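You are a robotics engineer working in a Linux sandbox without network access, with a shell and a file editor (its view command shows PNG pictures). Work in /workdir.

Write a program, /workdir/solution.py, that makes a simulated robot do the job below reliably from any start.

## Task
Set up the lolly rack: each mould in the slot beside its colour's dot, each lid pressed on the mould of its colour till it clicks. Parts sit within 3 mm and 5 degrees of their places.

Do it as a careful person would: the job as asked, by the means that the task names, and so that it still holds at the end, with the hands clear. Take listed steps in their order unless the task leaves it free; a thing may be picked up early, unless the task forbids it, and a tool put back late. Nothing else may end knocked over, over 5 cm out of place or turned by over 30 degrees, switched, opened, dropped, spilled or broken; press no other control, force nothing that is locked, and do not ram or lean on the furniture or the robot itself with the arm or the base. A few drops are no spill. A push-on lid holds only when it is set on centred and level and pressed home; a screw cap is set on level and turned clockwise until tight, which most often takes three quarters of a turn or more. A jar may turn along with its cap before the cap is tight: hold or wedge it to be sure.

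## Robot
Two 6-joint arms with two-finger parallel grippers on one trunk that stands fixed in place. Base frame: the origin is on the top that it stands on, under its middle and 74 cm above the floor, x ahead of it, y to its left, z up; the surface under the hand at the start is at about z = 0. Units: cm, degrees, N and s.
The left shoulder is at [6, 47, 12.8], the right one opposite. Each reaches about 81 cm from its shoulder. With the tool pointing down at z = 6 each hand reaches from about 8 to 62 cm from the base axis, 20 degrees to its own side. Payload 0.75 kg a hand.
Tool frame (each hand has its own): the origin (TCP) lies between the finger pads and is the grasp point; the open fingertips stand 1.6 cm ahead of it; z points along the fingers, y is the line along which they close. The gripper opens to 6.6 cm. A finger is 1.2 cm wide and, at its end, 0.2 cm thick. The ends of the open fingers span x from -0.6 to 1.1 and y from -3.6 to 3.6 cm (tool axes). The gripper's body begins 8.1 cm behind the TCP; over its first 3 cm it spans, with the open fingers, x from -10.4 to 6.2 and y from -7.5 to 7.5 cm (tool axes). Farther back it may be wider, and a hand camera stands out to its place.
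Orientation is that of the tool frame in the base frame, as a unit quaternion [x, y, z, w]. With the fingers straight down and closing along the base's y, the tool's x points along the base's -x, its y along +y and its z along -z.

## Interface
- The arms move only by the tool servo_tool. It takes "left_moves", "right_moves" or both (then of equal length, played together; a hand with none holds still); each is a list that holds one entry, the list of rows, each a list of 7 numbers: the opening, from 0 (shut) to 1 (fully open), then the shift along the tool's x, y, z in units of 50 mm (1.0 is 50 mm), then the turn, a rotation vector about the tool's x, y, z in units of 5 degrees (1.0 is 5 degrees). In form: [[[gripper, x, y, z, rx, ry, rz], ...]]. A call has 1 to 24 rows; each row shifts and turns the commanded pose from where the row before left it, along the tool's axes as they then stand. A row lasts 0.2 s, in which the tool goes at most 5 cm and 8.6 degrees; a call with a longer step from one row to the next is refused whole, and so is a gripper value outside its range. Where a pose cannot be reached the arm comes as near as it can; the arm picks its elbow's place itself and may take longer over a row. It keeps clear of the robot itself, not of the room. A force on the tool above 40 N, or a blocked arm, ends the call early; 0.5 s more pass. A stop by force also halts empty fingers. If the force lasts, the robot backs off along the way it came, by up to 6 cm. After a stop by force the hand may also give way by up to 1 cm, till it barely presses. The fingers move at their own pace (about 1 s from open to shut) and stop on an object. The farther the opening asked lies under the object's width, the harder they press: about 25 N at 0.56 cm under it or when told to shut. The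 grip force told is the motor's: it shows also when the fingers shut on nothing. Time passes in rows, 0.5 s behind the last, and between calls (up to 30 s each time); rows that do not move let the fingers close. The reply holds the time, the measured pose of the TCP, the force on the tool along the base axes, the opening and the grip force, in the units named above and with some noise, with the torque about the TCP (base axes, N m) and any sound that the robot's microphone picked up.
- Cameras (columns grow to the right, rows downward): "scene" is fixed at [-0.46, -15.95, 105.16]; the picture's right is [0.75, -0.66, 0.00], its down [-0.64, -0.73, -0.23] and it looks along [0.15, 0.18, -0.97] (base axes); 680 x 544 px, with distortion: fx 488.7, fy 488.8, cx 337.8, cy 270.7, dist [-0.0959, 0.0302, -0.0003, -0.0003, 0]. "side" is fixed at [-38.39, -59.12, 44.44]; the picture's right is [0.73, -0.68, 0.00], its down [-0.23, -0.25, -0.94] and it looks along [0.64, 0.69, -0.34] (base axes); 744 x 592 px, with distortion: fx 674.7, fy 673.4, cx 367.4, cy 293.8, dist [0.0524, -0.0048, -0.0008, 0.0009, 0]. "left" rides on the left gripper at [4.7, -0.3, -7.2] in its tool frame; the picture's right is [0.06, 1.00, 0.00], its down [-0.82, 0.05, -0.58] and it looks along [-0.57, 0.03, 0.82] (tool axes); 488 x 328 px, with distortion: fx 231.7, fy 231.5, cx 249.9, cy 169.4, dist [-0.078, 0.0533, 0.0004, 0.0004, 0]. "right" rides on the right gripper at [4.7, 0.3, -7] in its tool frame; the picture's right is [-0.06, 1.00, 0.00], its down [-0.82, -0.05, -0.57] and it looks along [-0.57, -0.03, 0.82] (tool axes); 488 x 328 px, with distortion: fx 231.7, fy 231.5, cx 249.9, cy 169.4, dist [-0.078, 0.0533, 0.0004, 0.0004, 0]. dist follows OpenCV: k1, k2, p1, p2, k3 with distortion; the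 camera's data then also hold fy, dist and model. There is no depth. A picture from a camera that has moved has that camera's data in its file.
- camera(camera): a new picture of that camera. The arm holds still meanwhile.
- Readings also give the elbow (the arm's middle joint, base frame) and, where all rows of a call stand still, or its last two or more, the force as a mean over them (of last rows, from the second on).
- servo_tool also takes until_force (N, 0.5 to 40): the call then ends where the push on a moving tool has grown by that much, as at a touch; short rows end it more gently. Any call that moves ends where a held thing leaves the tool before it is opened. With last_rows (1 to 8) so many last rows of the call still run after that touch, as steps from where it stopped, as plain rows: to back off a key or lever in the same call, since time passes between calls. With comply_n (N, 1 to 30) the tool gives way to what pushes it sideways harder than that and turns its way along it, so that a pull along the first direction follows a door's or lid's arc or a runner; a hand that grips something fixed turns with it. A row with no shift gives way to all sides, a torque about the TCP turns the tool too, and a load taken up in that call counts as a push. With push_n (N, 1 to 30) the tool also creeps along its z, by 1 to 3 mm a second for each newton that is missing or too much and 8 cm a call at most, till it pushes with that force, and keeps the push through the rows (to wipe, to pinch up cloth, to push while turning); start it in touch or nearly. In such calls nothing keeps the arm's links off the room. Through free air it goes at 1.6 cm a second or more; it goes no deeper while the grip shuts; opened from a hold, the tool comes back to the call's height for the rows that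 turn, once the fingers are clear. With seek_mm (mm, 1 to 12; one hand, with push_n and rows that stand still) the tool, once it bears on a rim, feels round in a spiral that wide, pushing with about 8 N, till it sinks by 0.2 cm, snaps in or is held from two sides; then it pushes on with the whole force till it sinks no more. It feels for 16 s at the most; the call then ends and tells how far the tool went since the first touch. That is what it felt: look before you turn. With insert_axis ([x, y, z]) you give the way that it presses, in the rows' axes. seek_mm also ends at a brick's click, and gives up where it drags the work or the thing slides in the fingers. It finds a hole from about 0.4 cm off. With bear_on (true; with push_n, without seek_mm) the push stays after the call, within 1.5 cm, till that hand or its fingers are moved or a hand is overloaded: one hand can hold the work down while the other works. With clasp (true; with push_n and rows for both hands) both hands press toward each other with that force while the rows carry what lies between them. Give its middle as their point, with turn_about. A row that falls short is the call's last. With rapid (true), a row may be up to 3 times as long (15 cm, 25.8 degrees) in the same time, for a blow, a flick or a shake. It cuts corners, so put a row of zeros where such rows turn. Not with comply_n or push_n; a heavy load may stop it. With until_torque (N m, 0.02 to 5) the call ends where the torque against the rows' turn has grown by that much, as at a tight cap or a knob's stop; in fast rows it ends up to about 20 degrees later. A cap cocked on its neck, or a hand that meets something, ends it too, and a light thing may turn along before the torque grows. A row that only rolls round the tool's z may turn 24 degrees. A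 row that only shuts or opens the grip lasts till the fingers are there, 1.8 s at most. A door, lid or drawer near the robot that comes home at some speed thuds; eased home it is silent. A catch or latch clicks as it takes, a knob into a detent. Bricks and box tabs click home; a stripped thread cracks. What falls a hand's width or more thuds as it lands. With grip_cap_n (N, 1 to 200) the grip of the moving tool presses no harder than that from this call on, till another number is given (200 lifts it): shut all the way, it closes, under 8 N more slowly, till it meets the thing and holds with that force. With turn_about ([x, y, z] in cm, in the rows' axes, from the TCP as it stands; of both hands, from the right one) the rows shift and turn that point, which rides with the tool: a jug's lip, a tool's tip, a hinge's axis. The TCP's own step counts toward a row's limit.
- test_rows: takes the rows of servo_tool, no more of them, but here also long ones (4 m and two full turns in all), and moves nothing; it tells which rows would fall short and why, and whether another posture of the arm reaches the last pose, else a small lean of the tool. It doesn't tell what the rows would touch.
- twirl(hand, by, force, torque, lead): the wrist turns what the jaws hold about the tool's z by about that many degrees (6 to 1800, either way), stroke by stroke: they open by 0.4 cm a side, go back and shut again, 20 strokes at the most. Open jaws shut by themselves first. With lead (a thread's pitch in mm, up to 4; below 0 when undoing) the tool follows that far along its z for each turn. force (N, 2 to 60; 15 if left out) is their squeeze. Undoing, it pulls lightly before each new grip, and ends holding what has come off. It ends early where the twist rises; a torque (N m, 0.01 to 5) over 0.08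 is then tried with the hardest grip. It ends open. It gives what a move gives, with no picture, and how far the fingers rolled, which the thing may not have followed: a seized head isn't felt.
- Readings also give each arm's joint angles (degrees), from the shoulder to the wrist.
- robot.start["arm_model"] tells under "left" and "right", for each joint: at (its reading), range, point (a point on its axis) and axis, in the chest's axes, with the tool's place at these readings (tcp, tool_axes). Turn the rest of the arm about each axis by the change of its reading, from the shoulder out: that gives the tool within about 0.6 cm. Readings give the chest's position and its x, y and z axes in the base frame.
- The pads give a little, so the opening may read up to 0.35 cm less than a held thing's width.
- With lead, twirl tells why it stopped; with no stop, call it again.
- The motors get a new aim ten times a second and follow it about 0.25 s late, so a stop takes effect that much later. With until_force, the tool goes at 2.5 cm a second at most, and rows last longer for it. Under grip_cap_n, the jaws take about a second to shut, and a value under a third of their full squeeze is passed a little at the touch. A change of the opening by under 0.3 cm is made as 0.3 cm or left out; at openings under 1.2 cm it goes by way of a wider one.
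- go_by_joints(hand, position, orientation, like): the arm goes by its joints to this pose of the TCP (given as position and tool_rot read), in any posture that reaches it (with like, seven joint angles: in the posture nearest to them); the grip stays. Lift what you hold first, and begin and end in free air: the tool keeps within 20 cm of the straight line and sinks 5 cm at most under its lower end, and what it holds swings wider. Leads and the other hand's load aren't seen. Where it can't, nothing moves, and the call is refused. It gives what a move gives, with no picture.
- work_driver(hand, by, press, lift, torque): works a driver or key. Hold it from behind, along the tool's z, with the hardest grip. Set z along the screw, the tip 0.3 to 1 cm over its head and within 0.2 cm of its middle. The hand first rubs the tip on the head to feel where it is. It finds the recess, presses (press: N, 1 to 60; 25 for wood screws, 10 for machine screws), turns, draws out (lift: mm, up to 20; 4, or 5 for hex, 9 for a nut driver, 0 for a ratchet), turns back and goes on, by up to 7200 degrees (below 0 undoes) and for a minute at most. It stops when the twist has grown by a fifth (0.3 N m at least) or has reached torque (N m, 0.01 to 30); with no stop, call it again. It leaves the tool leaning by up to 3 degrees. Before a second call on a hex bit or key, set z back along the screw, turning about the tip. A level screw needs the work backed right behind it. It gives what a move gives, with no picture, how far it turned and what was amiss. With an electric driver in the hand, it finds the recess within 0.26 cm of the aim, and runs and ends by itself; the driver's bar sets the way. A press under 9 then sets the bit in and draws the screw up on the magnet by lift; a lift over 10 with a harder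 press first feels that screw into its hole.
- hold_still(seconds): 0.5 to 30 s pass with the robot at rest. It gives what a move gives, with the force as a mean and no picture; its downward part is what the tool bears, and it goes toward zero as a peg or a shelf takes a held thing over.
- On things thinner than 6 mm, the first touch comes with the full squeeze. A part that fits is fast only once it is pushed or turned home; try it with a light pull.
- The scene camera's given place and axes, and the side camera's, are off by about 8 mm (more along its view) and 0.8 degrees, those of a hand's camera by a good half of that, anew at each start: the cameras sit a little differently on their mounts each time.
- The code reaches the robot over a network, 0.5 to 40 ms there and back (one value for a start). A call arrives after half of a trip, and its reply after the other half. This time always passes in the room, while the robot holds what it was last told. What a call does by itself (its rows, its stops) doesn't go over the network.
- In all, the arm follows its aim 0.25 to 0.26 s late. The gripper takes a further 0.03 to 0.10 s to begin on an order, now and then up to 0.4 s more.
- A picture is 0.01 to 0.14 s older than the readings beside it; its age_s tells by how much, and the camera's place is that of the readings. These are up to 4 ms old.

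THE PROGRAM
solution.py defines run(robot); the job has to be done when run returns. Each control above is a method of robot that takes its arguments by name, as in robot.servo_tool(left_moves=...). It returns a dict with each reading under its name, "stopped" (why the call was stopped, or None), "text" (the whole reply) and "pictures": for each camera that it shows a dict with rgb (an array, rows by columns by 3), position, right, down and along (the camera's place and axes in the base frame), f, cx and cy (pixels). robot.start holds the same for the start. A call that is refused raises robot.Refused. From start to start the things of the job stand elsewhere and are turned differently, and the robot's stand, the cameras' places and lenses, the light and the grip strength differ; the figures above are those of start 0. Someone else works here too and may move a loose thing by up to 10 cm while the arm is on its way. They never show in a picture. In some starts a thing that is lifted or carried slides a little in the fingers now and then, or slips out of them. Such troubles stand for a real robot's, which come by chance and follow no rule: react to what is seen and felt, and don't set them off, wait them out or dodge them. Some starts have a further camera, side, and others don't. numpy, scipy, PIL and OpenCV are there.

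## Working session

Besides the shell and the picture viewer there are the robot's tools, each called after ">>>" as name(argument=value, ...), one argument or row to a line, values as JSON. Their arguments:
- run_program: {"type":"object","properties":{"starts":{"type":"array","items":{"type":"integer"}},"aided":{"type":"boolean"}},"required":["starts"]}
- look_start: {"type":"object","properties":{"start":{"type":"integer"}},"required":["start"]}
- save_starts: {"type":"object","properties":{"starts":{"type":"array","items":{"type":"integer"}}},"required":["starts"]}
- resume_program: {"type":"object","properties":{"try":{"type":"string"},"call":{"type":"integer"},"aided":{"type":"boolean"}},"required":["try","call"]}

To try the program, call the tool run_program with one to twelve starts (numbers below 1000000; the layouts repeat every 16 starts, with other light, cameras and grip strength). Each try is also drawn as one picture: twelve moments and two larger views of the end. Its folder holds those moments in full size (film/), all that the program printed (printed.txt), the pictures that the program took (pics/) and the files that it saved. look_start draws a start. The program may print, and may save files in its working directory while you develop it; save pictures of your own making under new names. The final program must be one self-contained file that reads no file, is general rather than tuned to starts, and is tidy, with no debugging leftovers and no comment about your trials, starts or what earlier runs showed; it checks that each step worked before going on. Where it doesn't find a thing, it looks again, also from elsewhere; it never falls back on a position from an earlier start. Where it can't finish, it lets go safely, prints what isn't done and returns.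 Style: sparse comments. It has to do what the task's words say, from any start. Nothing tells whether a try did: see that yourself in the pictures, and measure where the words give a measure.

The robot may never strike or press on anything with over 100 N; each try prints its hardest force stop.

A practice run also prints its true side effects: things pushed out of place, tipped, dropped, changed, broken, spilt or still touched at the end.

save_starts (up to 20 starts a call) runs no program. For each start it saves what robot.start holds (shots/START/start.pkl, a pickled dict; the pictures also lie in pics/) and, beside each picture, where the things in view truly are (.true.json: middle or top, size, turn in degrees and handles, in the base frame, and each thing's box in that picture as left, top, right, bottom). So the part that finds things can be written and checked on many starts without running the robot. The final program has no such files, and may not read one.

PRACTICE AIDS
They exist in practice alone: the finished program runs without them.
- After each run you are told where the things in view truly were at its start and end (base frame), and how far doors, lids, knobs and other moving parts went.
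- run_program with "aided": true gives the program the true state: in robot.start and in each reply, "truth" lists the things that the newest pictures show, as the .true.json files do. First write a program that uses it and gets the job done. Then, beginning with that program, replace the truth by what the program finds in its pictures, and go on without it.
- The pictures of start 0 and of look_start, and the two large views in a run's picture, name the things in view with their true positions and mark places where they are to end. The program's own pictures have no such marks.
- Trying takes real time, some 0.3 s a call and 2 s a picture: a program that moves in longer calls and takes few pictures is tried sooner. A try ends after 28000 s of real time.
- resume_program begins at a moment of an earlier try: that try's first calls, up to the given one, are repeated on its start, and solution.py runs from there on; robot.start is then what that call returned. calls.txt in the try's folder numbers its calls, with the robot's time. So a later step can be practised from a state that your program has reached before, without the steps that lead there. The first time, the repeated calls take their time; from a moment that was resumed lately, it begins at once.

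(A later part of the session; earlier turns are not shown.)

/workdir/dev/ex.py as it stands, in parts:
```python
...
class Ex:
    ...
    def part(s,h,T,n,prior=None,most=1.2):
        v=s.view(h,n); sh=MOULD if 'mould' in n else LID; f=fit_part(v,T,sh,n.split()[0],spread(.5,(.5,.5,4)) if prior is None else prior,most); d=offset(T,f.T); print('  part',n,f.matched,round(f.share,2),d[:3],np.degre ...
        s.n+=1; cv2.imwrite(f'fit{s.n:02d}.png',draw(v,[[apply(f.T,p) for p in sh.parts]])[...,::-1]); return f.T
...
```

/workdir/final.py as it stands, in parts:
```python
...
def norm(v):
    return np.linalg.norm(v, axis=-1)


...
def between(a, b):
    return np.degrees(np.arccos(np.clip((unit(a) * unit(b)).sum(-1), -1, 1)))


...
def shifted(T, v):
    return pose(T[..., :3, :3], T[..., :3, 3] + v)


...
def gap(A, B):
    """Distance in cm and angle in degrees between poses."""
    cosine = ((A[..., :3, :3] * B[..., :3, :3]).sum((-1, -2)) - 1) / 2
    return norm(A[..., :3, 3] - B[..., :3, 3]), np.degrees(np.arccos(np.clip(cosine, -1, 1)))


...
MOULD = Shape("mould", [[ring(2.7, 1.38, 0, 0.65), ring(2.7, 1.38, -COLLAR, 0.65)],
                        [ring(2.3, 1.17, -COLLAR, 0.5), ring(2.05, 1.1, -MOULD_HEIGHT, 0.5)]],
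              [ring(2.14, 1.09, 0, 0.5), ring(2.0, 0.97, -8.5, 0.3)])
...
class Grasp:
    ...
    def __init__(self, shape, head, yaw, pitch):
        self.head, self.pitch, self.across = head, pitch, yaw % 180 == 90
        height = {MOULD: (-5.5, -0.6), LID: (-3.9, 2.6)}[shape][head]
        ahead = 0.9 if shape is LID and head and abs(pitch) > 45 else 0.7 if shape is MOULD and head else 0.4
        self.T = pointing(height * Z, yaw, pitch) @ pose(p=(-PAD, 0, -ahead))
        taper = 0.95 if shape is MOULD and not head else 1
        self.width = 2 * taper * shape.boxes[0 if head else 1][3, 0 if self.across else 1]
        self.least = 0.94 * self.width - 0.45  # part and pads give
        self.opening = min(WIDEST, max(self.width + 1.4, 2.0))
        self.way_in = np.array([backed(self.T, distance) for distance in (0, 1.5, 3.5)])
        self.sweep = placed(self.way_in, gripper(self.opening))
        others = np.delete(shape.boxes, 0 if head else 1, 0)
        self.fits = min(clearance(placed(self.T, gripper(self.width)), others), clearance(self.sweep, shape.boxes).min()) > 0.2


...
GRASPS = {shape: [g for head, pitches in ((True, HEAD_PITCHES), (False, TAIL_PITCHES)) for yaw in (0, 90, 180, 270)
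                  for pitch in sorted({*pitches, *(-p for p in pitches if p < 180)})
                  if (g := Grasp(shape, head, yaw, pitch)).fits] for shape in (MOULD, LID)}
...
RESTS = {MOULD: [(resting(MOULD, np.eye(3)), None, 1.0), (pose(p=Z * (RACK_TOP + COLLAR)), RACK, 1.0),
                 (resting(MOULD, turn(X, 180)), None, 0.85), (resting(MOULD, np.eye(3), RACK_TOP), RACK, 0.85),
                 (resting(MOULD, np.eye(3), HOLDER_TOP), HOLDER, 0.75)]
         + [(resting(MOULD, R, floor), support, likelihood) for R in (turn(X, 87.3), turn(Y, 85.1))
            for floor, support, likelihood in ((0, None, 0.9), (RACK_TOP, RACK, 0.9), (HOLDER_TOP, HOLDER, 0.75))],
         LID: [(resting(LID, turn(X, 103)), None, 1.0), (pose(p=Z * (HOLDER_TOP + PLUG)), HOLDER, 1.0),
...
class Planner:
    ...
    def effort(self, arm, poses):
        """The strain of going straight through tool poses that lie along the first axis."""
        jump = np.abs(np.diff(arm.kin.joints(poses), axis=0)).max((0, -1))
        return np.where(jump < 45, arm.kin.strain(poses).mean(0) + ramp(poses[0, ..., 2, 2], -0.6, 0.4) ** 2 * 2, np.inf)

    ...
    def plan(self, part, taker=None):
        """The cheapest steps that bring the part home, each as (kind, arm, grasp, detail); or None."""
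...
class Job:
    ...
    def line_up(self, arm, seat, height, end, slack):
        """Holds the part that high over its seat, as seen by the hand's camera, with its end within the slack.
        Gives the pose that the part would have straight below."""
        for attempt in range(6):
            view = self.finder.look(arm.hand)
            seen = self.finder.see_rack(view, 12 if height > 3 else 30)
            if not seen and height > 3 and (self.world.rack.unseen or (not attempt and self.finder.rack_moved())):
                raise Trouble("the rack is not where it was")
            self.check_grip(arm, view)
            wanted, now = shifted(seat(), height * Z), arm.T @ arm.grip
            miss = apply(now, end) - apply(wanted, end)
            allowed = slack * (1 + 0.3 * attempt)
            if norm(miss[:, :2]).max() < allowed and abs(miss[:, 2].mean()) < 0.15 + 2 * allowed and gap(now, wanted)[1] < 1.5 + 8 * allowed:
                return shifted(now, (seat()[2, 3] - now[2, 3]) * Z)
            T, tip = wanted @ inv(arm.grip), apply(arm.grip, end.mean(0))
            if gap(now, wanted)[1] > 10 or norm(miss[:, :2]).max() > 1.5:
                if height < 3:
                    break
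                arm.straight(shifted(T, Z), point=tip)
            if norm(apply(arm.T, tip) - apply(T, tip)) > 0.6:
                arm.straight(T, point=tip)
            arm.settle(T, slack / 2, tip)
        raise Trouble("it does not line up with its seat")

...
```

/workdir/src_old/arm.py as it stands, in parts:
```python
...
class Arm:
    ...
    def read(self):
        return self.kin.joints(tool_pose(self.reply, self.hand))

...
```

```bash
cd /workdir && grep -n "\.pitch" -r src dev/*.py | head; python3 - <<'E'
import re
def sub(path,a,b):
    s=open(path).read()
    assert s.count(a)==1,(path,a,s.count(a))
    open(path,'w').write(s.replace(a,b))
sub('src/shapes.py',"self.head, self.pitch, self.across = head, pitch, yaw % 180 == 90","self.head, self.across = head, yaw % 180 == 90")
sub('src/plan.py',"""        fall = np.min([between(part[:, 2, :3], sign * rest[2, :3]) for rest, _, _ in RESTS[arm.part.shape] for sign in (1, -1)], 0) / 8 \\
            if arm.part.shape is MOULD else part[:, 2, 3]
        cost = self.effort(arm, np.array([T, shifted(T, 8 * Z)])) + fall
""","""        topple = np.min([between(part[:, 2, :3], sign * rest[2, :3]) for rest, _, _ in RESTS[MOULD] for sign in (1, -1)], 0)
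        cost = self.effort(arm, np.array([T, shifted(T, 8 * Z)])) + (topple / 8 if arm.part.shape is MOULD else part[:, 2, 3])
""")
sub('src/job.py',"""            if norm(miss[:, :2]).max() < allowed and abs(miss[:, 2].mean()) < 0.15 + 2 * allowed and gap(now, wanted)[1] < 1.5 + 8 * allowed:
""","""            if norm(miss[:, :2]).max() < allowed and abs(miss[:, 2].mean()) < 0.15 + 2 * allowed \\
                    and gap(now, wanted)[1] < 1.5 + 8 * allowed:
""")
E
python3 dev/build.py && cp final.py solution.py && cp final.py dev/final_v028.py && python3 -c "import solution; print(len(solution.GRASPS[solution.MOULD]))"
```

```text
src/shapes.py:90:        self.head, self.pitch, self.across = head, pitch, yaw % 180 == 90
dev/dv.py:39:    return ' > '.join('%s %s %s%s%d'%(k,a.hand[0].upper(),'H' if g.head else 'T','x' if g.across else 'y',g.pitch) if k!='fit' else 'fit' for k,a,g,d in steps)
dev/final_v021.py:255:        self.head, self.pitch, self.across = head, pitch, yaw % 180 == 90
dev/harness.py:38:def gname(g): return '%s%s%d'%('H' if g.head else 'T','x' if g.across else 'y',g.pitch)
dev/ih13.py:18:        out.append((c,str(a.part),'x' if a.grasp.across else 'y',a.grasp.pitch,round(q,2),int(v.glare),round(between(T[:3,2],Z)),int(m[1]),np.round(offset(g0,grip)[2],2),round(np.degrees(offset(g0,grip)[4]),1)))
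dev/ih3.py:7:    g0=inv([g for g in GRASPS[MOULD] if g.head and g.pitch==0 and not g.across and gap(inv(g.T),a.grip)[1]<40][0].T)
dev/ih4.py:7:    g0=inv([g for g in GRASPS[MOULD] if g.head and g.pitch==0 and not g.across and gap(inv(g.T),a.grip)[1]<40][0].T)
dev/ih6.py:11:    g0=inv([g for g in GRASPS[MOULD] if g.head and g.pitch==0 and not g.across and gap(inv(g.T),a.grip)[1]<40][0].T)
dev/ih7.py:6:    g0=inv([g for g in GRASPS[LID] if g.head and g.pitch==0 and not g.across and gap(inv(g.T),a.grip)[1]<40][0].T)
dev/ih8.py:8:    g0=inv([g for g in GRASPS[p.shape] if g.head and g.pitch==0 and not g.across and gap(inv(g.T),a.grip)[1]<40][0].T)
1990 134
142
```

```bash
cd /workdir && sed -i "s/'x' if g.across else 'y',g.pitch)/'x' if g.across else 'y',round(__import__('math').degrees(__import__('math').acos(max(-1,min(1,-g.T[2,2]))))))/" dev/harness.py && sed -n 38p dev/harness.py; cmp solution.py final.py
```

```text
def gname(g): return '%s%s%d'%('H' if g.head else 'T','x' if g.across else 'y',round(__import__('math').degrees(__import__('math').acos(max(-1,min(1,-g.T[2,2]))))))
```

>>> run_program(
  starts=[308,309,310,311,312,313,314,315,316,317,318,319],
)

```text
start 308: the program ran to its end; ended at 1574 s after 914 calls; force stops 0; side effects: none; picture: runs/028_start308/film.png
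truly, at the start (base frame, cm): lolly rack middle [32.8, 3.6, 4.1], turned -141.0 degrees; red mould middle [35.0, 33.7, 4.4], turned -118.0 degrees; yellow mould middle [42.6, 23.5, 4.4], turned 52.0 degrees; green mould middle [18.7, 25.3, 4.4], turned 129.0 degrees; blue mould middle [24.8, 49.0, 4.4], turned -40.0 degrees; red lid middle [35.5, -21.1, 1.8], turned -137.0 degrees; yellow lid middle [13.7, -29.6, 1.8], turned -142.0 degrees; green lid middle [41.3, -28.4, 1.8], turned 170.0 degrees; blue lid middle [26.9, -18.0, 1.8], turned 55.0 degrees; lid holder middle [25.7, -25.7, 3.4], turned -110.0 degrees; leaflet middle [59.9, 10.8, 13.3], turned -90.0 degrees
truly, at the end (base frame, cm): lolly rack middle [32.8, 3.6, 4.1], turned -141.0 degrees; red mould middle [34.4, 8.7, 5.0], turned 39.0 degrees; yellow mould middle [27.4, 3.0, 5.0], turned -141.0 degrees; green mould middle [38.1, 4.0, 5.0], turned 39.0 degrees; blue mould middle [31.1, -1.7, 5.0], turned 39.0 degrees; red lid middle [64.1, -36.2, 1.8], turned -51.0 degrees; yellow lid middle [13.7, -29.6, 1.8], turned -142.0 degrees; green lid middle [38.1, 4.0, 8.9], turned 38.0 degrees; blue lid middle [33.3, 46.0, 1.8], turned 50.0 degrees; lid holder middle [25.7, -25.7, 3.4], turned -110.0 degrees
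The blue mould is in place.
The green mould is in place.
The yellow mould is in place.
The red mould is in place.
Setback with the blue lid: it was lost from sight.
Setback with the blue lid: it was lost from sight.
Setback with the blue lid: it was lost from sight.
The green lid is in place.
Setback with the yellow lid: it is not where it was.
Setback with the yellow lid: it is not where it was.
Setback with the yellow lid: it is not where it was.
Setback with the red lid: it was lost from sight.
Setback with the red lid: it was lost from sight.
Setback with the red lid: it was lost from sight.
Setback with the blue lid: it was lost from sight.
Setback with the blue lid: it was lost from sight.
Setback with the blue lid: it was lost from sight.
Setback with the yellow lid: it is not where it was.
Setback with the yellow lid: it is nowhere to be seen.
Setback with the yellow lid: it is not where it was.
Setback with the yellow lid: it is not where it was.
Setback with the red lid: it cannot be made out in the fingers.
Setback with the red lid: the right arm was stopped: stopped in row 7 (right hand): the held thing left the tool; the commanded pose is now the measured one.
Setback with the red lid: it was lost from sight.
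Setback with the blue lid: it was lost from sight.
Setback with the blue lid: it was lost from sight.
Setback with the blue lid: it was lost from sight.
Setback with the yellow lid: it is not where it was.
Setback with the red lid: it is not where it was.
Setback with the red lid: it is not where it was.
Setback with the red lid: it is not where it was.
Setback with the blue lid: it was lost from sight.
Setback with the red lid: it is not where it was.
Not in place: blue lid, yellow lid, red lid.

start 309: the program ran to its end; ended at 774 s after 495 calls; force stops 0; side effects: none; picture: runs/028_start309/film.png
truly, at the start (base frame, cm): lolly rack middle [29.1, -4.2, 4.1], turned 112.0 degrees; red mould middle [29.3, 31.9, 4.4], turned -31.0 degrees; yellow mould middle [36.0, 14.4, 4.4], turned 177.0 degrees; green mould middle [8.3, 10.4, 4.4], turned -130.0 degrees; blue mould middle [26.1, 43.4, 4.4], turned -33.0 degrees; red lid middle [32.1, -23.4, 1.8], turned -63.0 degrees; yellow lid middle [18.1, -23.1, 1.8], turned -66.0 degrees; green lid middle [44.8, -39.9, 1.8], turned 174.0 degrees; blue lid middle [24.9, -45.1, 1.8], turned -120.0 degrees; lid holder middle [27.2, -31.0, 3.4], turned -93.0 degrees; leaflet middle [52.8, -7.4, 13.3], turned -92.0 degrees
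truly, at the end (base frame, cm): lolly rack middle [29.0, -4.1, 4.1], turned 112.0 degrees; red mould middle [33.5, -7.0, 5.0], turned -68.0 degrees; yellow mould middle [30.2, 1.3, 5.0], turned 112.0 degrees; green mould middle [27.9, -9.3, 5.0], turned -68.0 degrees; blue mould middle [24.6, -1.0, 5.0], turned -68.0 degrees; red lid middle [33.5, -7.0, 8.9], turned -68.0 degrees; yellow lid middle [30.2, 1.3, 8.9], turned 113.0 degrees; green lid middle [27.9, -9.3, 8.9], turned 112.0 degrees; blue lid middle [24.6, -1.0, 8.9], turned 112.0 degrees; lid holder middle [27.2, -31.0, 3.4], turned -93.0 degrees
The blue mould is in place.
The green mould is in place.
The yellow mould is in place.
The red mould is in place.
The blue lid is in place.
The green lid is in place.
The yellow lid is in place.
The red lid is in place.
The rack is set up.

start 310: the program ran to its end; ended at 955 s after 612 calls; force stops 0; side effects: none; picture: runs/028_start310/film.png
truly, at the start (base frame, cm): lolly rack middle [21.0, -6.9, 4.1], turned 8.0 degrees; red mould middle [34.6, 39.8, 4.4], turned -38.0 degrees; yellow mould middle [46.0, 10.8, 4.4], turned -87.0 degrees; green mould middle [23.0, 10.5, 4.4], turned -61.0 degrees; blue mould middle [33.2, 16.4, 4.4], turned -94.0 degrees; red lid middle [30.2, -35.8, 1.8], turned -101.0 degrees; yellow lid middle [14.3, -20.5, 1.8], turned -49.0 degrees; green lid middle [39.7, -33.5, 1.8], turned -35.0 degrees; blue lid middle [24.7, -19.5, 1.8], turned 49.0 degrees; lid holder middle [27.8, -28.7, 3.4], turned -78.0 degrees; leaflet middle [62.8, -4.5, 13.3], turned -90.0 degrees
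truly, at the end (base frame, cm): lolly rack middle [21.0, -6.7, 4.1], turned 8.0 degrees; red mould middle [16.9, -10.3, 5.0], turned -172.0 degrees; yellow mould middle [25.8, -9.0, 5.0], turned -172.0 degrees; green mould middle [16.1, -4.5, 5.0], turned -172.0 degrees; blue mould middle [25.0, -3.2, 5.0], turned -172.0 degrees; red lid middle [16.9, -10.3, 8.9], turned 9.0 degrees; yellow lid middle [25.8, -9.0, 8.9], turned -172.0 degrees; green lid middle [16.1, -4.5, 8.9], turned -171.0 degrees; blue lid middle [25.0, -3.2, 8.9], turned -172.0 degrees; lid holder middle [27.8, -28.7, 3.4], turned -78.0 degrees
Setback with the blue mould: it does not line up with its seat.
The blue mould is in place.
The green mould is in place.
The yellow mould is in place.
The red mould is in place.
Setback with the blue lid: it cannot be made out in the fingers.
The blue lid is in place.
There is no way to bring the green lid home for now.
The yellow lid is in place.
The red lid is in place.
The green lid is in place.
The rack is set up.

start 311: the program ran to its end; ended at 878 s after 567 calls; force stops 0; side effects: none; picture: runs/028_start311/film.png
truly, at the start (base frame, cm): lolly rack middle [25.5, 6.8, 4.1], turned -102.0 degrees; red mould middle [42.0, 27.6, 4.4], turned -79.0 degrees; yellow mould middle [35.6, 34.0, 4.4], turned -104.0 degrees; green mould middle [30.0, 26.0, 4.4], turned -161.0 degrees; blue mould middle [20.4, 34.4, 4.4], turned -49.0 degrees; red lid middle [42.6, -16.4, 1.8], turned -122.0 degrees; yellow lid middle [22.9, -18.7, 1.8], turned 115.0 degrees; green lid middle [46.5, -7.4, 1.8], turned -120.0 degrees; blue lid middle [30.7, -19.3, 1.8], turned 85.0 degrees; lid holder middle [37.9, -25.9, 3.4],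 turned -82.0 degrees; leaflet middle [60.3, 8.5, 13.3], turned -82.0 degrees
truly, at the end (base frame, cm): lolly rack middle [25.5, 6.9, 4.1], turned -102.0 degrees; red mould middle [23.5, 11.8, 5.0], turned 78.0 degrees; yellow mould middle [21.5, 3.2, 5.0], turned -102.0 degrees; green mould middle [29.4, 10.7, 5.0], turned 78.0 degrees; blue mould middle [27.5, 1.8, 5.0], turned -102.0 degrees; red lid middle [23.5, 11.8, 8.9], turned 78.0 degrees; yellow lid middle [21.5, 3.2, 8.9], turned 78.0 degrees; green lid middle [29.4, 10.7, 8.9], turned 78.0 degrees; blue lid middle [27.5, 1.8, 8.9], turned -102.0 degrees; lid holder middle [37.9, -26.1, 3.4], turned -81.0 degrees
The blue mould is in place.
The green mould is in place.
The yellow mould is in place.
Setback with the red mould: the left arm was stopped: stopped in row 10 (left hand): the held thing left the tool; the commanded pose is now the measured one.
The red mould is in place.
There is no way to bring the blue lid home for now.
The green lid is in place.
The yellow lid is in place.
Setback with the red lid: it was lost from sight.
The red lid is in place.
Setback with the blue lid: it cannot be made out in the fingers.
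The blue lid is in place.
The rack is set up.

start 312: the program ran to its end; ended at 855 s after 547 calls; force stops 0; side effects: none; picture: runs/028_start312/film.png
truly, at the start (base frame, cm): lolly rack middle [24.1, -10.9, 4.1], turned 175.0 degrees; red mould middle [35.4, 28.2, 4.4], turned -172.0 degrees; yellow mould middle [26.5, 9.2, 4.4], turned 36.0 degrees; green mould middle [15.3, 9.2, 4.4], turned 180.0 degrees; blue mould middle [36.9, 17.0, 4.4], turned -89.0 degrees; red lid middle [38.9, -28.8, 1.8], turned 26.0 degrees; yellow lid middle [26.6, -46.5, 6.6], turned -168.0 degrees; green lid middle [55.2, -42.9, 1.8], turned -25.0 degrees; blue lid middle [33.2, -39.3, 6.7], turned 52.0 degrees; lid holder middle [39.5, -43.6, 3.4], turned -86.0 degrees
truly, at the end (base frame, cm): lolly rack middle [24.0, -10.8, 4.1], turned 175.0 degrees; red mould middle [28.8, -8.1, 5.0], turned -5.0 degrees; yellow mould middle [19.8, -7.5, 5.0], turned 175.0 degrees; green mould middle [28.3, -14.2, 5.0], turned -5.0 degrees; blue mould middle [19.3, -13.4, 5.0], turned -5.0 degrees; red lid middle [28.8, -8.1, 8.9], turned -6.0 degrees; yellow lid middle [19.8, -7.5, 8.9], turned 175.0 degrees; green lid middle [28.3, -14.2, 8.9], turned -6.0 degrees; blue lid middle [19.3, -13.4, 8.9], turned -5.0 degrees; lid holder middle [39.5, -43.6, 3.4], turned -86.0 degrees
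The blue mould is in place.
Setback with the green mould: it does not go home.
The green mould is in place.
The yellow mould is in place.
Setback with the red mould: the left arm was stopped: stopped in row 6 (left hand): the held thing left the tool; the commanded pose is now the measured one.
The red mould is in place.
The blue lid is in place.
The green lid is in place.
The yellow lid is in place.
The red lid is in place.
The rack is set up.

start 313: the program ran to its end; ended at 787 s after 497 calls; force stops 0; side effects: none; picture: runs/028_start313/film.png
truly, at the start (base frame, cm): lolly rack middle [25.6, 17.6, 4.1], turned -15.0 degrees; red mould middle [52.4, 37.6, 4.4], turned 139.0 degrees; yellow mould middle [26.8, 33.7, 4.4], turned 30.0 degrees; green mould middle [16.1, 31.2, 4.4], turned 140.0 degrees; blue mould middle [32.1, 54.2, 4.4], turned -108.0 degrees; red lid middle [23.9, -7.9, 1.8], turned 26.0 degrees; yellow lid middle [25.1, -35.8, 1.8], turned -90.0 degrees; green lid middle [38.9, -25.0, 6.7], turned -139.0 degrees; blue lid middle [19.0, -20.5, 1.8], turned -89.0 degrees; lid holder middle [26.6, -26.3, 3.4], turned -62.0 degrees; leaflet middle [58.4, 4.1, 13.3], turned -100.0 degrees
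truly, at the end (base frame, cm): lolly rack middle [25.6, 17.6, 4.1], turned -15.0 degrees; red mould middle [20.4, 15.9, 5.0], turned 165.0 degrees; yellow mould middle [29.1, 13.6, 5.0], turned -15.0 degrees; green mould middle [22.0, 21.6, 5.0], turned 165.0 degrees; blue mould middle [30.6, 19.4, 5.0], turned 165.0 degrees; red lid middle [20.4, 15.9, 8.9], turned -14.0 degrees; yellow lid middle [29.1, 13.6, 8.9], turned -14.0 degrees; green lid middle [22.0, 21.6, 8.9], turned 165.0 degrees; blue lid middle [30.6, 19.4, 8.9], turned 165.0 degrees; lid holder middle [26.6, -26.3, 3.4], turned -62.0 degrees
The blue mould is in place.
The green mould is in place.
The yellow mould is in place.
The red mould is in place.
The blue lid is in place.
Setback with the green lid: the right arm was stopped: stopped in row 9 (right hand): the held thing left the tool; the commanded pose is now the measured one.
Setback with the green lid: it cannot be made out in the fingers.
Setback with the green lid: it cannot be made out in the fingers.
The yellow lid is in place.
The red lid is in place.
The green lid is in place.
The rack is set up.

start 314: the program ran to its end; ended at 743 s after 479 calls; force stops 0; side effects: none; picture: runs/028_start314/film.png
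truly, at the start (base frame, cm): lolly rack middle [25.4, 2.6, 4.1], turned -30.0 degrees; red mould middle [27.8, 31.8, 4.4], turned -58.0 degrees; yellow mould middle [37.0, 21.7, 4.4], turned -89.0 degrees; green mould middle [28.8, 19.8, 4.4], turned -178.0 degrees; blue mould middle [19.5, 31.2, 4.4], turned -164.0 degrees; red lid middle [39.4, -23.6, 6.6], turned -76.0 degrees; yellow lid middle [16.7, -30.4, 1.8], turned -149.0 degrees; green lid middle [39.5, -36.6, 1.8], turned 51.0 degrees; blue lid middle [32.1, -22.1, 6.7], turned -142.0 degrees; lid holder middle [30.9, -26.7, 3.4], turned -104.0 degrees; leaflet middle [55.2, 15.8, 13.3], turned -96.0 degrees
truly, at the end (base frame, cm): lolly rack middle [25.4, 2.6, 4.1], turned -30.0 degrees; red mould middle [20.0, 2.2, 5.0], turned -30.0 degrees; yellow mould middle [27.7, -2.2, 5.0], turned -30.0 degrees; green mould middle [23.0, 7.3, 5.0], turned 150.0 degrees; blue mould middle [30.8, 2.8, 5.0], turned 150.0 degrees; red lid middle [20.0, 2.2, 8.9], turned -31.0 degrees; yellow lid middle [27.7, -2.2, 8.9], turned 150.0 degrees; green lid middle [23.0, 7.3, 8.9], turned 150.0 degrees; blue lid middle [30.8, 2.8, 8.9], turned 148.0 degrees; lid holder middle [30.9, -26.8, 3.4], turned -105.0 degrees
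The blue mould is in place.
The green mould is in place.
The yellow mould is in place.
The red mould is in place.
The blue lid is in place.
The green lid is in place.
The yellow lid is in place.
The red lid is in place.
The rack is set up.

start 315: the program ran to its end; ended at 654 s after 425 calls; force stops 0; side effects: none; picture: runs/028_start315/film.png
truly, at the start (base frame, cm): lolly rack middle [28.1, 1.9, 4.1], turned -16.0 degrees; red mould middle [41.2, 45.5, 4.4], turned -52.0 degrees; yellow mould middle [48.2, 24.6, 4.4], turned 63.0 degrees; green mould middle [31.1, 19.6, 4.4], turned -173.0 degrees; blue mould middle [23.7, 31.6, 4.4], turned 95.0 degrees; red lid middle [33.5, -19.4, 1.8], turned 138.0 degrees; yellow lid middle [24.7, -17.0, 1.8], turned -85.0 degrees; green lid middle [49.0, -27.5, 1.8], turned 163.0 degrees; blue lid middle [31.3, -32.9, 6.8], turned -90.0 degrees; lid holder middle [34.3, -32.8, 3.4], turned -90.0 degrees; leaflet middle [60.9, -1.7, 13.3], turned -90.0 degrees
truly, at the end (base frame, cm): lolly rack middle [28.1, 1.8, 4.1], turned -16.0 degrees; red mould middle [22.9, 0.1, 5.0], turned -16.0 degrees; yellow mould middle [31.5, -2.3, 5.0], turned -16.0 degrees; green mould middle [24.6, 5.8, 5.0], turned 164.0 degrees; blue mould middle [33.2, 3.4, 5.0], turned 164.0 degrees; red lid middle [22.9, 0.1, 8.9], turned 164.0 degrees; yellow lid middle [31.5, -2.3, 8.9], turned -16.0 degrees; green lid middle [24.6, 5.8, 8.9], turned 165.0 degrees; blue lid middle [33.2, 3.4, 8.9], turned -15.0 degrees; lid holder middle [34.2, -32.8, 3.4], turned -90.0 degrees
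The blue mould is in place.
The green mould is in place.
The yellow mould is in place.
The red mould is in place.
The blue lid is in place.
The green lid is in place.
The yellow lid is in place.
The red lid is in place.
The rack is set up.

start 316: the program ran to its end; ended at 795 s after 513 calls; force stops 0; side effects: none; picture: runs/028_start316/film.png
truly, at the start (base frame, cm): lolly rack middle [26.9, -11.0, 4.1], turned 128.0 degrees; red mould middle [50.4, 21.5, 4.4], turned -174.0 degrees; yellow mould middle [22.0, 8.3, 4.4], turned -92.0 degrees; green mould middle [29.6, 22.0, 4.4], turned -53.0 degrees; blue mould middle [19.7, 35.5, 4.4], turned 108.0 degrees; red lid middle [38.6, -33.1, 6.5], turned 80.0 degrees; yellow lid middle [17.0, -31.3, 1.8], turned 176.0 degrees; green lid middle [48.6, -40.8, 1.8], turned 136.0 degrees; blue lid middle [30.7, -46.3, 1.8], turned 78.0 degrees; lid holder middle [33.9, -38.4, 3.4], turned -92.0 degrees; leaflet middle [59.1, -3.6, 13.3], turned -92.0 degrees
truly, at the end (base frame, cm): lolly rack middle [26.9, -11.0, 4.1], turned 128.0 degrees; red mould middle [32.1, -12.8, 5.0], turned -52.0 degrees; yellow mould middle [26.5, -5.7, 5.0], turned -52.0 degrees; green mould middle [27.3, -16.5, 5.0], turned 128.0 degrees; blue mould middle [21.7, -9.3, 5.0], turned -52.0 degrees; red lid middle [32.1, -12.8, 8.9], turned 127.0 degrees; yellow lid middle [26.5, -5.7, 8.9], turned 128.0 degrees; green lid middle [27.3, -16.5, 8.9], turned 127.0 degrees; blue lid middle [21.7, -9.3, 8.9], turned 128.0 degrees; lid holder middle [33.9, -38.4, 3.4], turned -92.0 degrees
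The blue mould is in place.
The green mould is in place.
The yellow mould is in place.
The red mould is in place.
The blue lid is in place.
The green lid is in place.
The yellow lid is in place.
The red lid is in place.
The rack is set up.

start 317: the program ran to its end; ended at 684 s after 437 calls; force stops 0; side effects: none; picture: runs/028_start317/film.png
truly, at the start (base frame, cm): lolly rack middle [18.4, -1.1, 4.1], turned 74.0 degrees; red mould middle [36.7, 39.7, 4.4], turned -38.0 degrees; yellow mould middle [23.6, 25.7, 4.4], turned 145.0 degrees; green mould middle [15.6, 16.8, 4.4], turned 158.0 degrees; blue mould middle [25.2, 34.4, 4.4], turned -109.0 degrees; red lid middle [34.8, -36.3, 1.8], turned -109.0 degrees; yellow lid middle [11.9, -27.7, 1.8], turned -179.0 degrees; green lid middle [45.6, -23.2, 1.8], turned -171.0 degrees; blue lid middle [25.9, -35.3, 1.8], turned 52.0 degrees; leaflet middle [51.3, 6.1, 13.3], turned -90.0 degrees; lid holder middle [32.3, -27.9, 3.4], turned -104.0 degrees
truly, at the end (base frame, cm): lolly rack middle [18.4, -1.0, 4.1], turned 74.0 degrees; red mould middle [20.0, -6.1, 5.0], turned -106.0 degrees; yellow mould middle [22.5, 2.5, 5.0], turned 74.0 degrees; green mould middle [14.2, -4.5, 5.0], turned 74.0 degrees; blue mould middle [16.8, 4.2, 5.0], turned -106.0 degrees; red lid middle [20.0, -6.1, 8.9], turned -106.0 degrees; yellow lid middle [22.5, 2.5, 8.9], turned 74.0 degrees; green lid middle [14.2, -4.5, 8.9], turned -107.0 degrees; blue lid middle [16.8, 4.2, 8.9], turned 74.0 degrees; lid holder middle [32.3, -27.9, 3.4], turned -104.0 degrees
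The blue mould is in place.
The green mould is in place.
The yellow mould is in place.
The red mould is in place.
The blue lid is in place.
The green lid is in place.
The yellow lid is in place.
The red lid is in place.
The rack is set up.

start 318: the program ran to its end; ended at 886 s after 581 calls; force stops 0; side effects: none; picture: runs/028_start318/film.png
truly, at the start (base frame, cm): lolly rack middle [24.7, -15.4, 4.1], turned -178.0 degrees; red mould middle [43.2, 23.7, 4.4], turned 91.0 degrees; yellow mould middle [42.4, 6.5, 4.4], turned -157.0 degrees; green mould middle [15.4, 18.9, 4.4], turned 7.0 degrees; blue mould middle [17.1, 34.7, 4.4], turned -155.0 degrees; red lid middle [37.1, -37.0, 1.8], turned 45.0 degrees; yellow lid middle [19.3, -29.5, 1.8], turned -133.0 degrees; green lid middle [46.9, -37.8, 1.8], turned 88.0 degrees; blue lid middle [29.3, -48.7, 6.7], turned 151.0 degrees; lid holder middle [34.7, -45.1, 3.4], turned -99.0 degrees
truly, at the end (base frame, cm): lolly rack middle [24.6, -15.2, 4.1], turned -178.0 degrees; red mould middle [28.9, -12.0, 5.0], turned 2.0 degrees; yellow mould middle [19.9, -12.3, 5.0], turned -178.0 degrees; green mould middle [29.3, -18.0, 5.0], turned 2.0 degrees; blue mould middle [20.2, -18.4, 5.0], turned -178.0 degrees; red lid middle [28.9, -12.0, 8.9], turned 2.0 degrees; yellow lid middle [19.9, -12.3, 8.9], turned 1.0 degrees; green lid middle [29.3, -18.0, 8.9], turned -177.0 degrees; blue lid middle [20.2, -18.4, 8.9], turned -178.0 degrees; lid holder middle [34.7, -45.1, 3.4], turned -99.0 degrees
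The blue mould is in place.
The green mould is in place.
The yellow mould is in place.
The red mould is in place.
The blue lid is in place.
The green lid is in place.
The yellow lid is in place.
The red lid is in place.
The rack is set up.

start 319: the program ran to its end; ended at 852 s after 549 calls; force stops 0; side effects: none; picture: runs/028_start319/film.png
truly, at the start (base frame, cm): lolly rack middle [25.9, -7.5, 4.1], turned -50.0 degrees; red mould middle [35.5, 29.3, 4.4], turned -78.0 degrees; yellow mould middle [34.7, 8.5, 4.4], turned 170.0 degrees; green mould middle [13.7, 12.4, 4.4], turned -119.0 degrees; blue mould middle [14.4, 32.1, 4.4], turned 69.0 degrees; red lid middle [37.1, -33.5, 1.8], turned 86.0 degrees; yellow lid middle [19.9, -34.6, 1.8], turned -176.0 degrees; green lid middle [47.4, -36.9, 1.8], turned 162.0 degrees; blue lid middle [29.5, -43.0, 6.8], turned -102.0 degrees; leaflet middle [54.0, -2.8, 13.3], turned -97.0 degrees; lid holder middle [32.5, -43.6, 3.4], turned -102.0 degrees
truly, at the end (base frame, cm): lolly rack middle [25.9, -7.5, 4.1], turned -50.0 degrees; red mould middle [20.7, -5.9, 5.0], turned -50.0 degrees; yellow mould middle [26.5, -12.9, 5.0], turned 130.0 degrees; green mould middle [25.3, -2.0, 5.0], turned -50.0 degrees; blue mould middle [31.1, -9.1, 5.0], turned -50.0 degrees; red lid middle [20.7, -5.9, 8.9], turned 131.0 degrees; yellow lid middle [26.5, -12.9, 8.9], turned -50.0 degrees; green lid middle [25.3, -2.0, 8.9], turned 130.0 degrees; blue lid middle [31.1, -9.1, 8.9], turned -50.0 degrees; lid holder middle [32.4, -43.6, 3.4], turned -102.0 degrees
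Setback with the blue mould: the left arm was stopped: stopped in row 5 (left hand): the held thing left the tool; the commanded pose is now the measured one.
The blue mould is in place.
The green mould is in place.
The yellow mould is in place.
The red mould is in place.
The blue lid is in place.
The green lid is in place.
The yellow lid is in place.
Setback with the red lid: the right arm was stopped: stopped in row 10 (right hand): the held thing left the tool; the commanded pose is now the measured one.
The red lid is in place.
The rack is set up.
```

View /workdir/runs/028_start308/film.png

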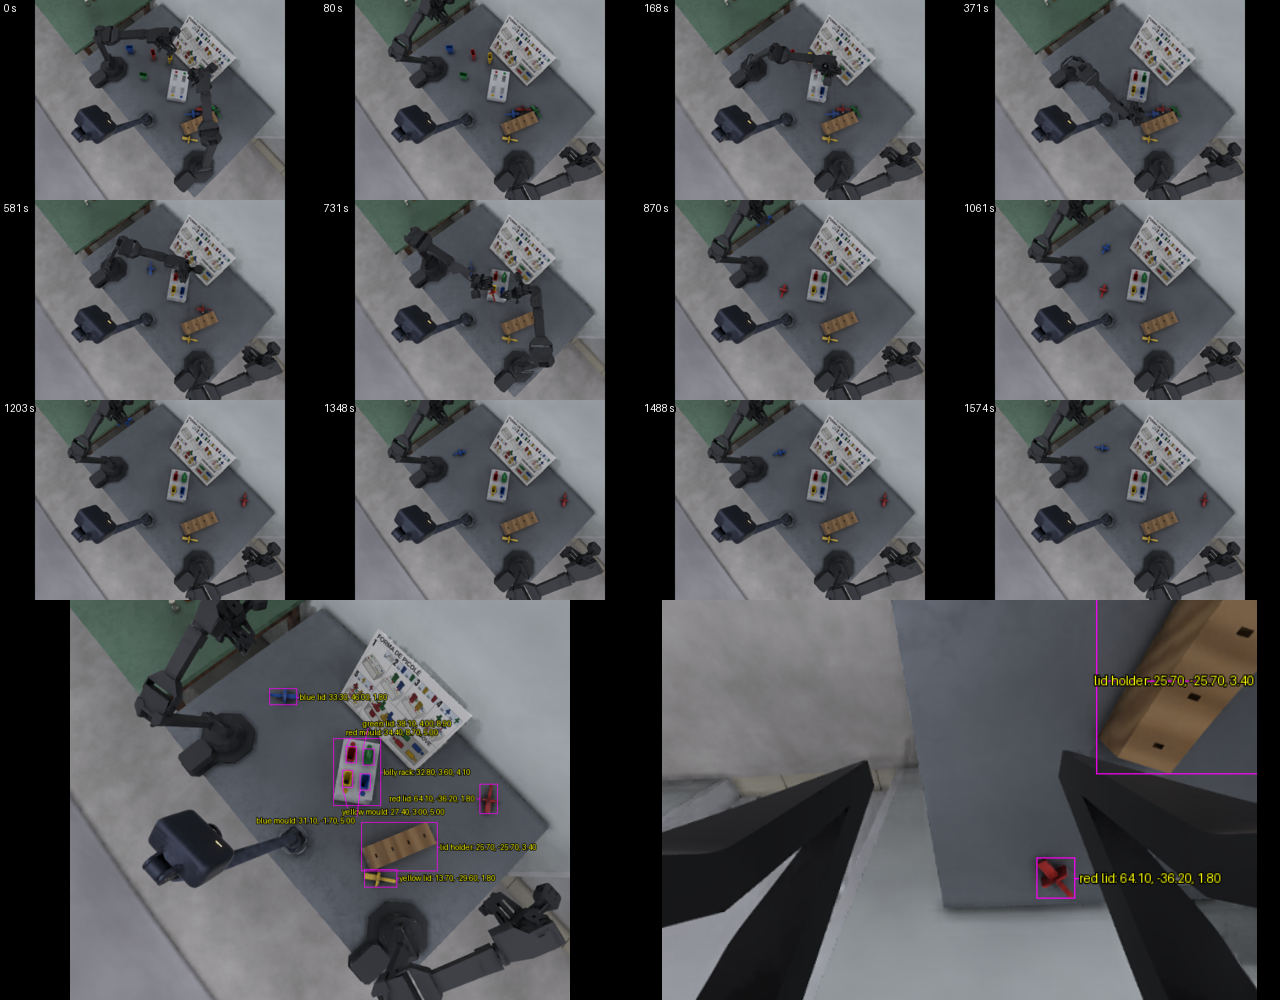

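```bash
cd /workdir && ls runs/028_start308 runs/028_start308/pics | head -30; ls runs/028_start308/pics | wc -l; cat dev/replay.py; cat dev/harness.py; cat dev/stub_plain.py; cat dev/stub_resume.py; head -5 runs/028_start308/calls.txt | cut -c1-300
```

```text
runs/028_start308:
calls.txt
film
film.png
pics
printed.txt
solution.py

runs/028_start308/pics:
000_left.json
000_left.png
000_right.json
000_right.png
000_scene.json
000_scene.png
000_side.json
000_side.png
008_scene.json
008_scene.png
011_left.json
011_left.png
013_left.json
013_left.png
016_left.json
016_left.png
019_left.json
019_left.png
021_left.json
021_left.png
025_left.json
506
from dv import *
from job import *
import glob,os
def load(run,call,s="*"):
    d=glob.glob('/workdir/runs/%03d_start%s'%(run,s))[0]
    st=pickle.load(open(d+'/start.pkl','rb')); J=Job(Fake(st)); W=J.world
    s=pickle.load(open(d+'/st/%03d.pkl'%call,'rb'))
    W.calibration.x,W.calibration.P,W.dots=s["x"],s["P"],s["dots"]; W.link.note(s["reply"])
    for t,(T,home,hand) in zip((W.rack,W.holder,W.leaflet,*W.parts),s['things']):
        t.T,t.home=T,home
        if hand: W.arms[hand].hold(t,s['grips'][hand])
    k=sorted(int(x[:-4]) for x in os.listdir(d+'/st')).index(call)
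    f=sorted((x for x in glob.glob(d+'/pics/*.png') if '/000_' not in x),key=lambda x:int(x.split('/')[-1].split('_')[0]))[k]; name=f.split('_')[-1][:-4]
    data=json.load(open(f[:-4]+'.json')); data['rgb']=cv2.imread(f)[...,::-1]
    data=data.get('camera',data) if isinstance(data.get('camera'),dict) else data
    v=View(name,data); v.T=W.calibration.camera(v)
    if name in HANDS: W.link.tools[name]=v.given@inv(W.calibration.mounts[name])
    return J,W,v
import re
def lines(run,s,pat):
    return [(int(m[1]),l.rstrip()) for l in open('/workdir/runs/%03d_start%s/printed.txt'%(run,s)) if (m:=re.match(r'\[(\d+) ',l)) and re.search(pat,l)]
"""Development wrapper: logs the steps and saves overlays."""
import sys,time,pickle,os,functools,traceback
sys.path[:0]=['/workdir/src','/workdir/dev']
import job,find,vision
from job import *
from dv import draw,true_pose,named
np.set_printoptions(suppress=True,linewidth=200,precision=2)
S={'calls':0,'job':None,'view':None,'marks':[],'n':0}
TR={}
def tru(p):
    c,t=TR.get(str(p),(-1,None))[:2]
    return 'true %s yaw %s tilt %s'%(t['centre'],t['yaw'],t['tilt']) if c==S['calls'] else ''
def P(*a): print('[%d %.0fs]'%(S['calls'],S['job'].world.link.reply.get('clock',0)),*a,flush=True)
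def deg(d): return np.r_[d[:3],np.degrees(d[3:])]
def flush():
    v=S['view']
    if v is not None and S['marks']:
        k=2 if v.name!='scene' else 1
        im=cv2.resize(np.clip(v.rgb*1.15,0,255).astype(np.uint8),None,fx=k,fy=k,interpolation=cv2.INTER_CUBIC)
        for uv,shown in S['marks']:
            for p,s in zip(uv,shown):
                if abs(p).max()<2000: cv2.circle(im,tuple(((p+.5)*k-.5).round().astype(int)),k-1,(255,0,255) if s else (0,255,255),-1)
        os.makedirs('ov',exist_ok=True); cv2.imwrite('ov/%03d_%s.jpg'%(v.call,v.name),im[...,::-1],[1,88])
    S['marks']=[]
def mark(v,shape,T):
    if v is not S['view']: return
    pts,uv,n=rack_lines(v,T) if shape is RACK else along_loop(v,apply(T,PAGE),5) if shape is LEAFLET else outline(v,shape.at(T),3)
    S['marks'].append((uv,v.shows(pts)))
def wrap(cls,name,after=None,before=None):
    f=getattr(cls,name)
    @functools.wraps(f)
    def g(self,*a,**k):
        c=before(self,*a,**k) if before else None
        r=f(self,*a,**k)
        if after: after(self,r,c,*a,**k)
        return r
    setattr(cls,name,g)
def gname(g): return '%s%s%d'%('H' if g.head else 'T','x' if g.across else 'y',round(__import__('math').degrees(__import__('math').acos(max(-1,min(1,-g.T[2,2]))))))
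def after_call(s,r,c,name,**k):
    for t in r.get('truth') or []:
        o=TR.get(t['name']); th=named(S['job'].world).get(t['name'])
        if o and th and not th.arm and norm(np.subtract(o[1]['centre'],t['centre']))>0.45 and o[2]==th.home and not o[3]: P('   !!MOVED',t['name'],o[1]['centre'],'->',t['centre'],t['yaw'],t['tilt'])
        TR[t['name']]=(S['calls'],t,th and th.home,th and bool(th.arm))
    if r.get('stopped'): P('   STOPPED',r['stopped'])
    for l in r['text'].splitlines():
        if l.startswith('heard'): P('   ',l)
def before_call(s,name,**k): S['calls']+=1
wrap(Link,'call',after_call,before_call)
def state():
    W=S['job'].world
    return dict(x=W.calibration.x.copy(),P=W.calibration.P.copy(),dots=W.dots,reply={k:v for k,v in W.link.reply.items() if k!='truth'},
        things=[(None if t.T is None else t.T.copy(),t.home,t.arm and t.arm.hand) for t in (W.rack,W.holder,W.leaflet,*W.parts)],
        grips={h:a.grip for h,a in W.arms.items()})
def after_look(s,v,c,name):
    flush(); S['view']=v; v.call=S['calls']
    if name!='scene':
        W=s.world; d=deg(offset(W.arms[name].T@W.calibration.mount(name),v.T))
        pass
    os.makedirs('st',exist_ok=True); pickle.dump(state(),open('st/%03d.pkl'%v.call,'wb'))
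wrap(Finder,'look',after_look)
LF={}
_init=Fit.__init__
def finit(self,*a,**k): _init(self,*a,**k); LF['f']=self
Fit.__init__=finit
def after_rack(s,r,c,v,*a):
    f=LF['f']; mark(v,RACK,s.world.rack.T if r else f.T)
    P('   rack',v.name,r,'share %.2f n %d'%(f.share,f.matched),'moved',deg(offset(c,f.T)))
wrap(Finder,'see_rack',after_rack,lambda s,v,*a:s.world.calibration.expect(v)[0])
def after_fix(s,r,c,v,t,w): mark(v,t.shape,t.T); (v.name!='scene' or not r) and P('  ',t.shape.name,r,'share %.2f'%LF['f'].share,deg(offset(c,t.T)))
wrap(Finder,'see_fixture',after_fix,lambda s,v,t,w:t.T.copy())
def after_follow(s,r,c,v,p,*a,**k):
    if sys._getframe(2).f_code.co_name in('take','fit','refresh_around'):
        mark(v,p.shape,r[1]); P('   see',p,'q %.2f'%r[0],deg(offset(c,r[1])),tru(p) if sys._getframe(2).f_code.co_name=='fit' else '')
wrap(Finder,'follow',after_follow,lambda s,v,p,*a,**k:p.T.copy())
def after_loc(s,r,c,v,p):
    if p.T is not None: mark(v,p.shape,p.T)
    P('   locate',p,'q %.2f'%r,p.T is not None and (p.middle,round(between(p.T[:3,2],Z))),c is not None and p.T is not None and round(p.shape.apart(c,p.T),2),tru(p))
wrap(Finder,'locate',after_loc,lambda s,v,p:p.T)
def after_held(s,r,c,v,a):
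    mark(v,a.part.shape,a.T@a.grip); P('   held',a.part,'q %.2f'%r,'w %.2f'%a.width,'change',deg(offset(c,a.grip)),'vs',gname(a.grasp),deg(offset(inv(a.grasp.T),a.grip)),tru(a.part))
wrap(Finder,'see_held',after_held,lambda s,v,a:a.grip.copy())
def after_survey(s,v,c):
    W=s.world; v.blockers=TABLE
    for t in W.things():
        if t is not W.rack: mark(v,t.shape,t.T)
    P('survey',' '.join('%s%s:%s'%(p.colour[0],p.shape.name[0],'?' if p.T is None else '%.0f,%.0f/%d'%(*p.middle[:2],between(p.T[:3,2],Z))) for p in W.parts if not p.home),[t.shape.name for t in (W.rack,W.holder,W.leaflet) if t.T is None] or '')
wrap(Finder,'survey',after_survey)
def after_plan(s,r,c,p,t=None): P('plan',p,r and ' > '.join('%s %s %s%s'%(k,a.hand[0].upper(),gname(g),' roll%d+%.1f'%d if k=='pick' and any(d) else '') if k!='fit' else 'fit' for k,a,g,d in r))
wrap(Planner,'plan',after_plan)
wrap(Arm,'set_jaws',lambda s,r,c,o: o==0 and P('   shut %.2f'%r))
def after_lean(s,r,c,T,pt,n): P('   lean',n,'F',s.force,'off',deg(offset(T,s.T)),'h %.2f'%((s.T@s.grip)[2,3]-S['job'].world.seat(s.part.colour)[2,3]))
wrap(Arm,'lean',after_lean)
def after_straight(s,r,c,T,*a,**k):
    if sys._getframe(2).f_code.co_name in('lower','leave'): P('   down z %.1f'%T[2,3],'F',s.force,'off',deg(offset(T,s.T)))
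wrap(Arm,'straight',after_straight)
def after_settle(s,r,c,T,within,point=np.zeros(3),**k):
    if S['calls']>c[0]: P('   settle',S['calls']-c[0],'calls',c[1],'->',deg(offset(T@pose(p=point),s.T@pose(p=point))))
wrap(Arm,'settle',after_settle,lambda s,T,within,point=np.zeros(3),**k:(S['calls'],offset(T@pose(p=point),s.T@pose(p=point))[:3]))
def run(robot):
    pickle.dump({k:v for k,v in robot.start.items()},open('start.pkl','wb'))
    t=time.time(); S['job']=J=Job(robot)
    try: J.run()
    finally:
        flush(); print("."*2400); P('END real %.0fs cpu %.0fs'%(time.time()-t,time.process_time()),'setbacks',sum(p.setbacks for p in J.world.parts))
import sys; sys.path[:0]=['/workdir/src','/workdir/dev']
from harness import run
import sys; sys.path[:0]=['/workdir/src','/workdir/dev']
import harness,pickle
def run(robot):
    s=dict(robot.start); s['pictures']={}
    for c in ('left','right'):
        r=robot.camera(camera=c); s['pictures'].update(r['pictures'])
    print(sorted(s))
    if 'arm_model' not in s: s['arm_model']=pickle.load(open('/workdir/runs/020_start89/start.pkl','rb'))['arm_model']
    robot.start=s
    harness.run(robot)
def known(s,*a):
    if s.world.dots:
        for m in s.world.moulds.values(): m.home=True
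harness.wrap(harness.Finder,'find_rack',known)
1 0.8 s go_by_joints
2 1.6 s go_by_joints
3 4.7 s servo_tool
4 9.3 s servo_tool
5 10.0 s go_by_joints
```

```bash
cd /workdir && ls runs/028_start308/pics/*.png | sed 's/.*\///; s/.png//' | sort -n | tr '\n' ' '; cat dev/mont.py
```

```text
000_left 000_right 000_scene 000_side 008_scene 011_left 013_left 016_left 019_left 021_left 025_left 029_right 031_right 034_right 038_right 041_right 043_right 046_scene 049_left 052_left 055_left 057_left 061_left 063_left 074_left 084_left 090_scene 094_left 097_left 099_left 101_left 105_left 107_left 118_left 127_left 135_left 144_left 153_left 159_scene 162_left 166_left 171_left 175_left 179_left 182_left 192_left 201_left 206_scene 209_left 212_left 217_left 220_left 223_left 228_left 232_left 241_left 246_scene 250_left 254_left 263_left 273_left 281_left 291_left 300_left 303_left 305_left 309_right 316_left 318_scene 320_left 323_right 331_left 333_scene 335_left 338_right 353_scene 356_right 359_right 361_right 363_right 366_right 369_right 371_right 375_left 378_left 380_left 384_left 388_left 391_left 396_left 399_left 408_left 412_scene 415_right 417_right 419_right 426_scene 428_right 430_right 432_right 439_scene 441_left 443_left 445_left 448_right 451_left 455_right 457_right 463_scene 467_left 470_left 473_left 476_left 480_left 483_left 485_left 489_right 491_right 493_right 500_left 502_scene 504_left 506_right 510_right 517_left 519_scene 521_left 523_right 525_right 542_scene 545_left 548_left 550_left 552_left 555_left 557_left 561_right 569_left 571_scene 573_left 576_right 582_left 584_scene 586_left 588_right 602_scene 605_right 607_right 609_right 616_scene 618_left 620_left 622_left 625_right 628_left 630_left 633_right 635_right 638_left 641_left 643_left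 646_right 648_right 650_right 653_left 655_left 658_right 660_right 666_scene 668_right 670_right 672_right 679_scene 681_right 683_right 685_right 692_scene 695_right 698_right 701_right 704_right 707_right 709_right 715_right 716_scene 725_scene 728_right 730_right 732_right 735_right 737_right 740_right 747_scene 750_left 753_left 756_left 758_left 761_left 763_left 766_right 773_left 775_scene 778_left 781_right 789_left 791_scene 794_left 797_right 811_scene 813_left 815_left 817_left 820_right 823_left 825_left 828_right 830_right 833_left 835_left 839_right 841_right 844_right 850_scene 853_right 855_right 859_right 866_scene 869_right 871_right 875_right 882_scene 884_left 886_left 888_left 890_left 893_right 896_left 900_right 902_right 906_right 913_scene 916_left 919_left 921_left 923_left 926_left 928_left 931_right 944_scene 948_right 950_right 954_right 961_scene import sys
from PIL import Image, ImageDraw
def mont(files,out,cols=3,k=1.0):
    ims=[Image.open(f).convert('RGB') for f in files]
    w=max(i.width for i in ims); h=max(i.height for i in ims)
    w=int(w*k);h=int(h*k)
    rows=(len(ims)+cols-1)//cols
    W=Image.new('RGB',(w*cols,h*rows))
    for i,im in enumerate(ims):
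        im=im.resize((int(im.width*k),int(im.height*k)),Image.LANCZOS)
        ImageDraw.Draw(im).text((3,3),files[i].split('/')[-1],fill=(255,0,255))
        W.paste(im,((i%cols)*w,(i//cols)*h))
    W.save(out)
if __name__=='__main__':
    mont(sys.argv[4:],sys.argv[1],int(sys.argv[2]),float(sys.argv[3]))
```

```bash
cd /workdir && P=runs/028_start308/pics; python3 dev/mont.py dev/a.png 3 1 $P/{305_left,309_right,323_right,338_right,415_right,417_right,419_right,448_right,455_right,457_right,493_right,506_right}.png
```

```text
(no output)
```

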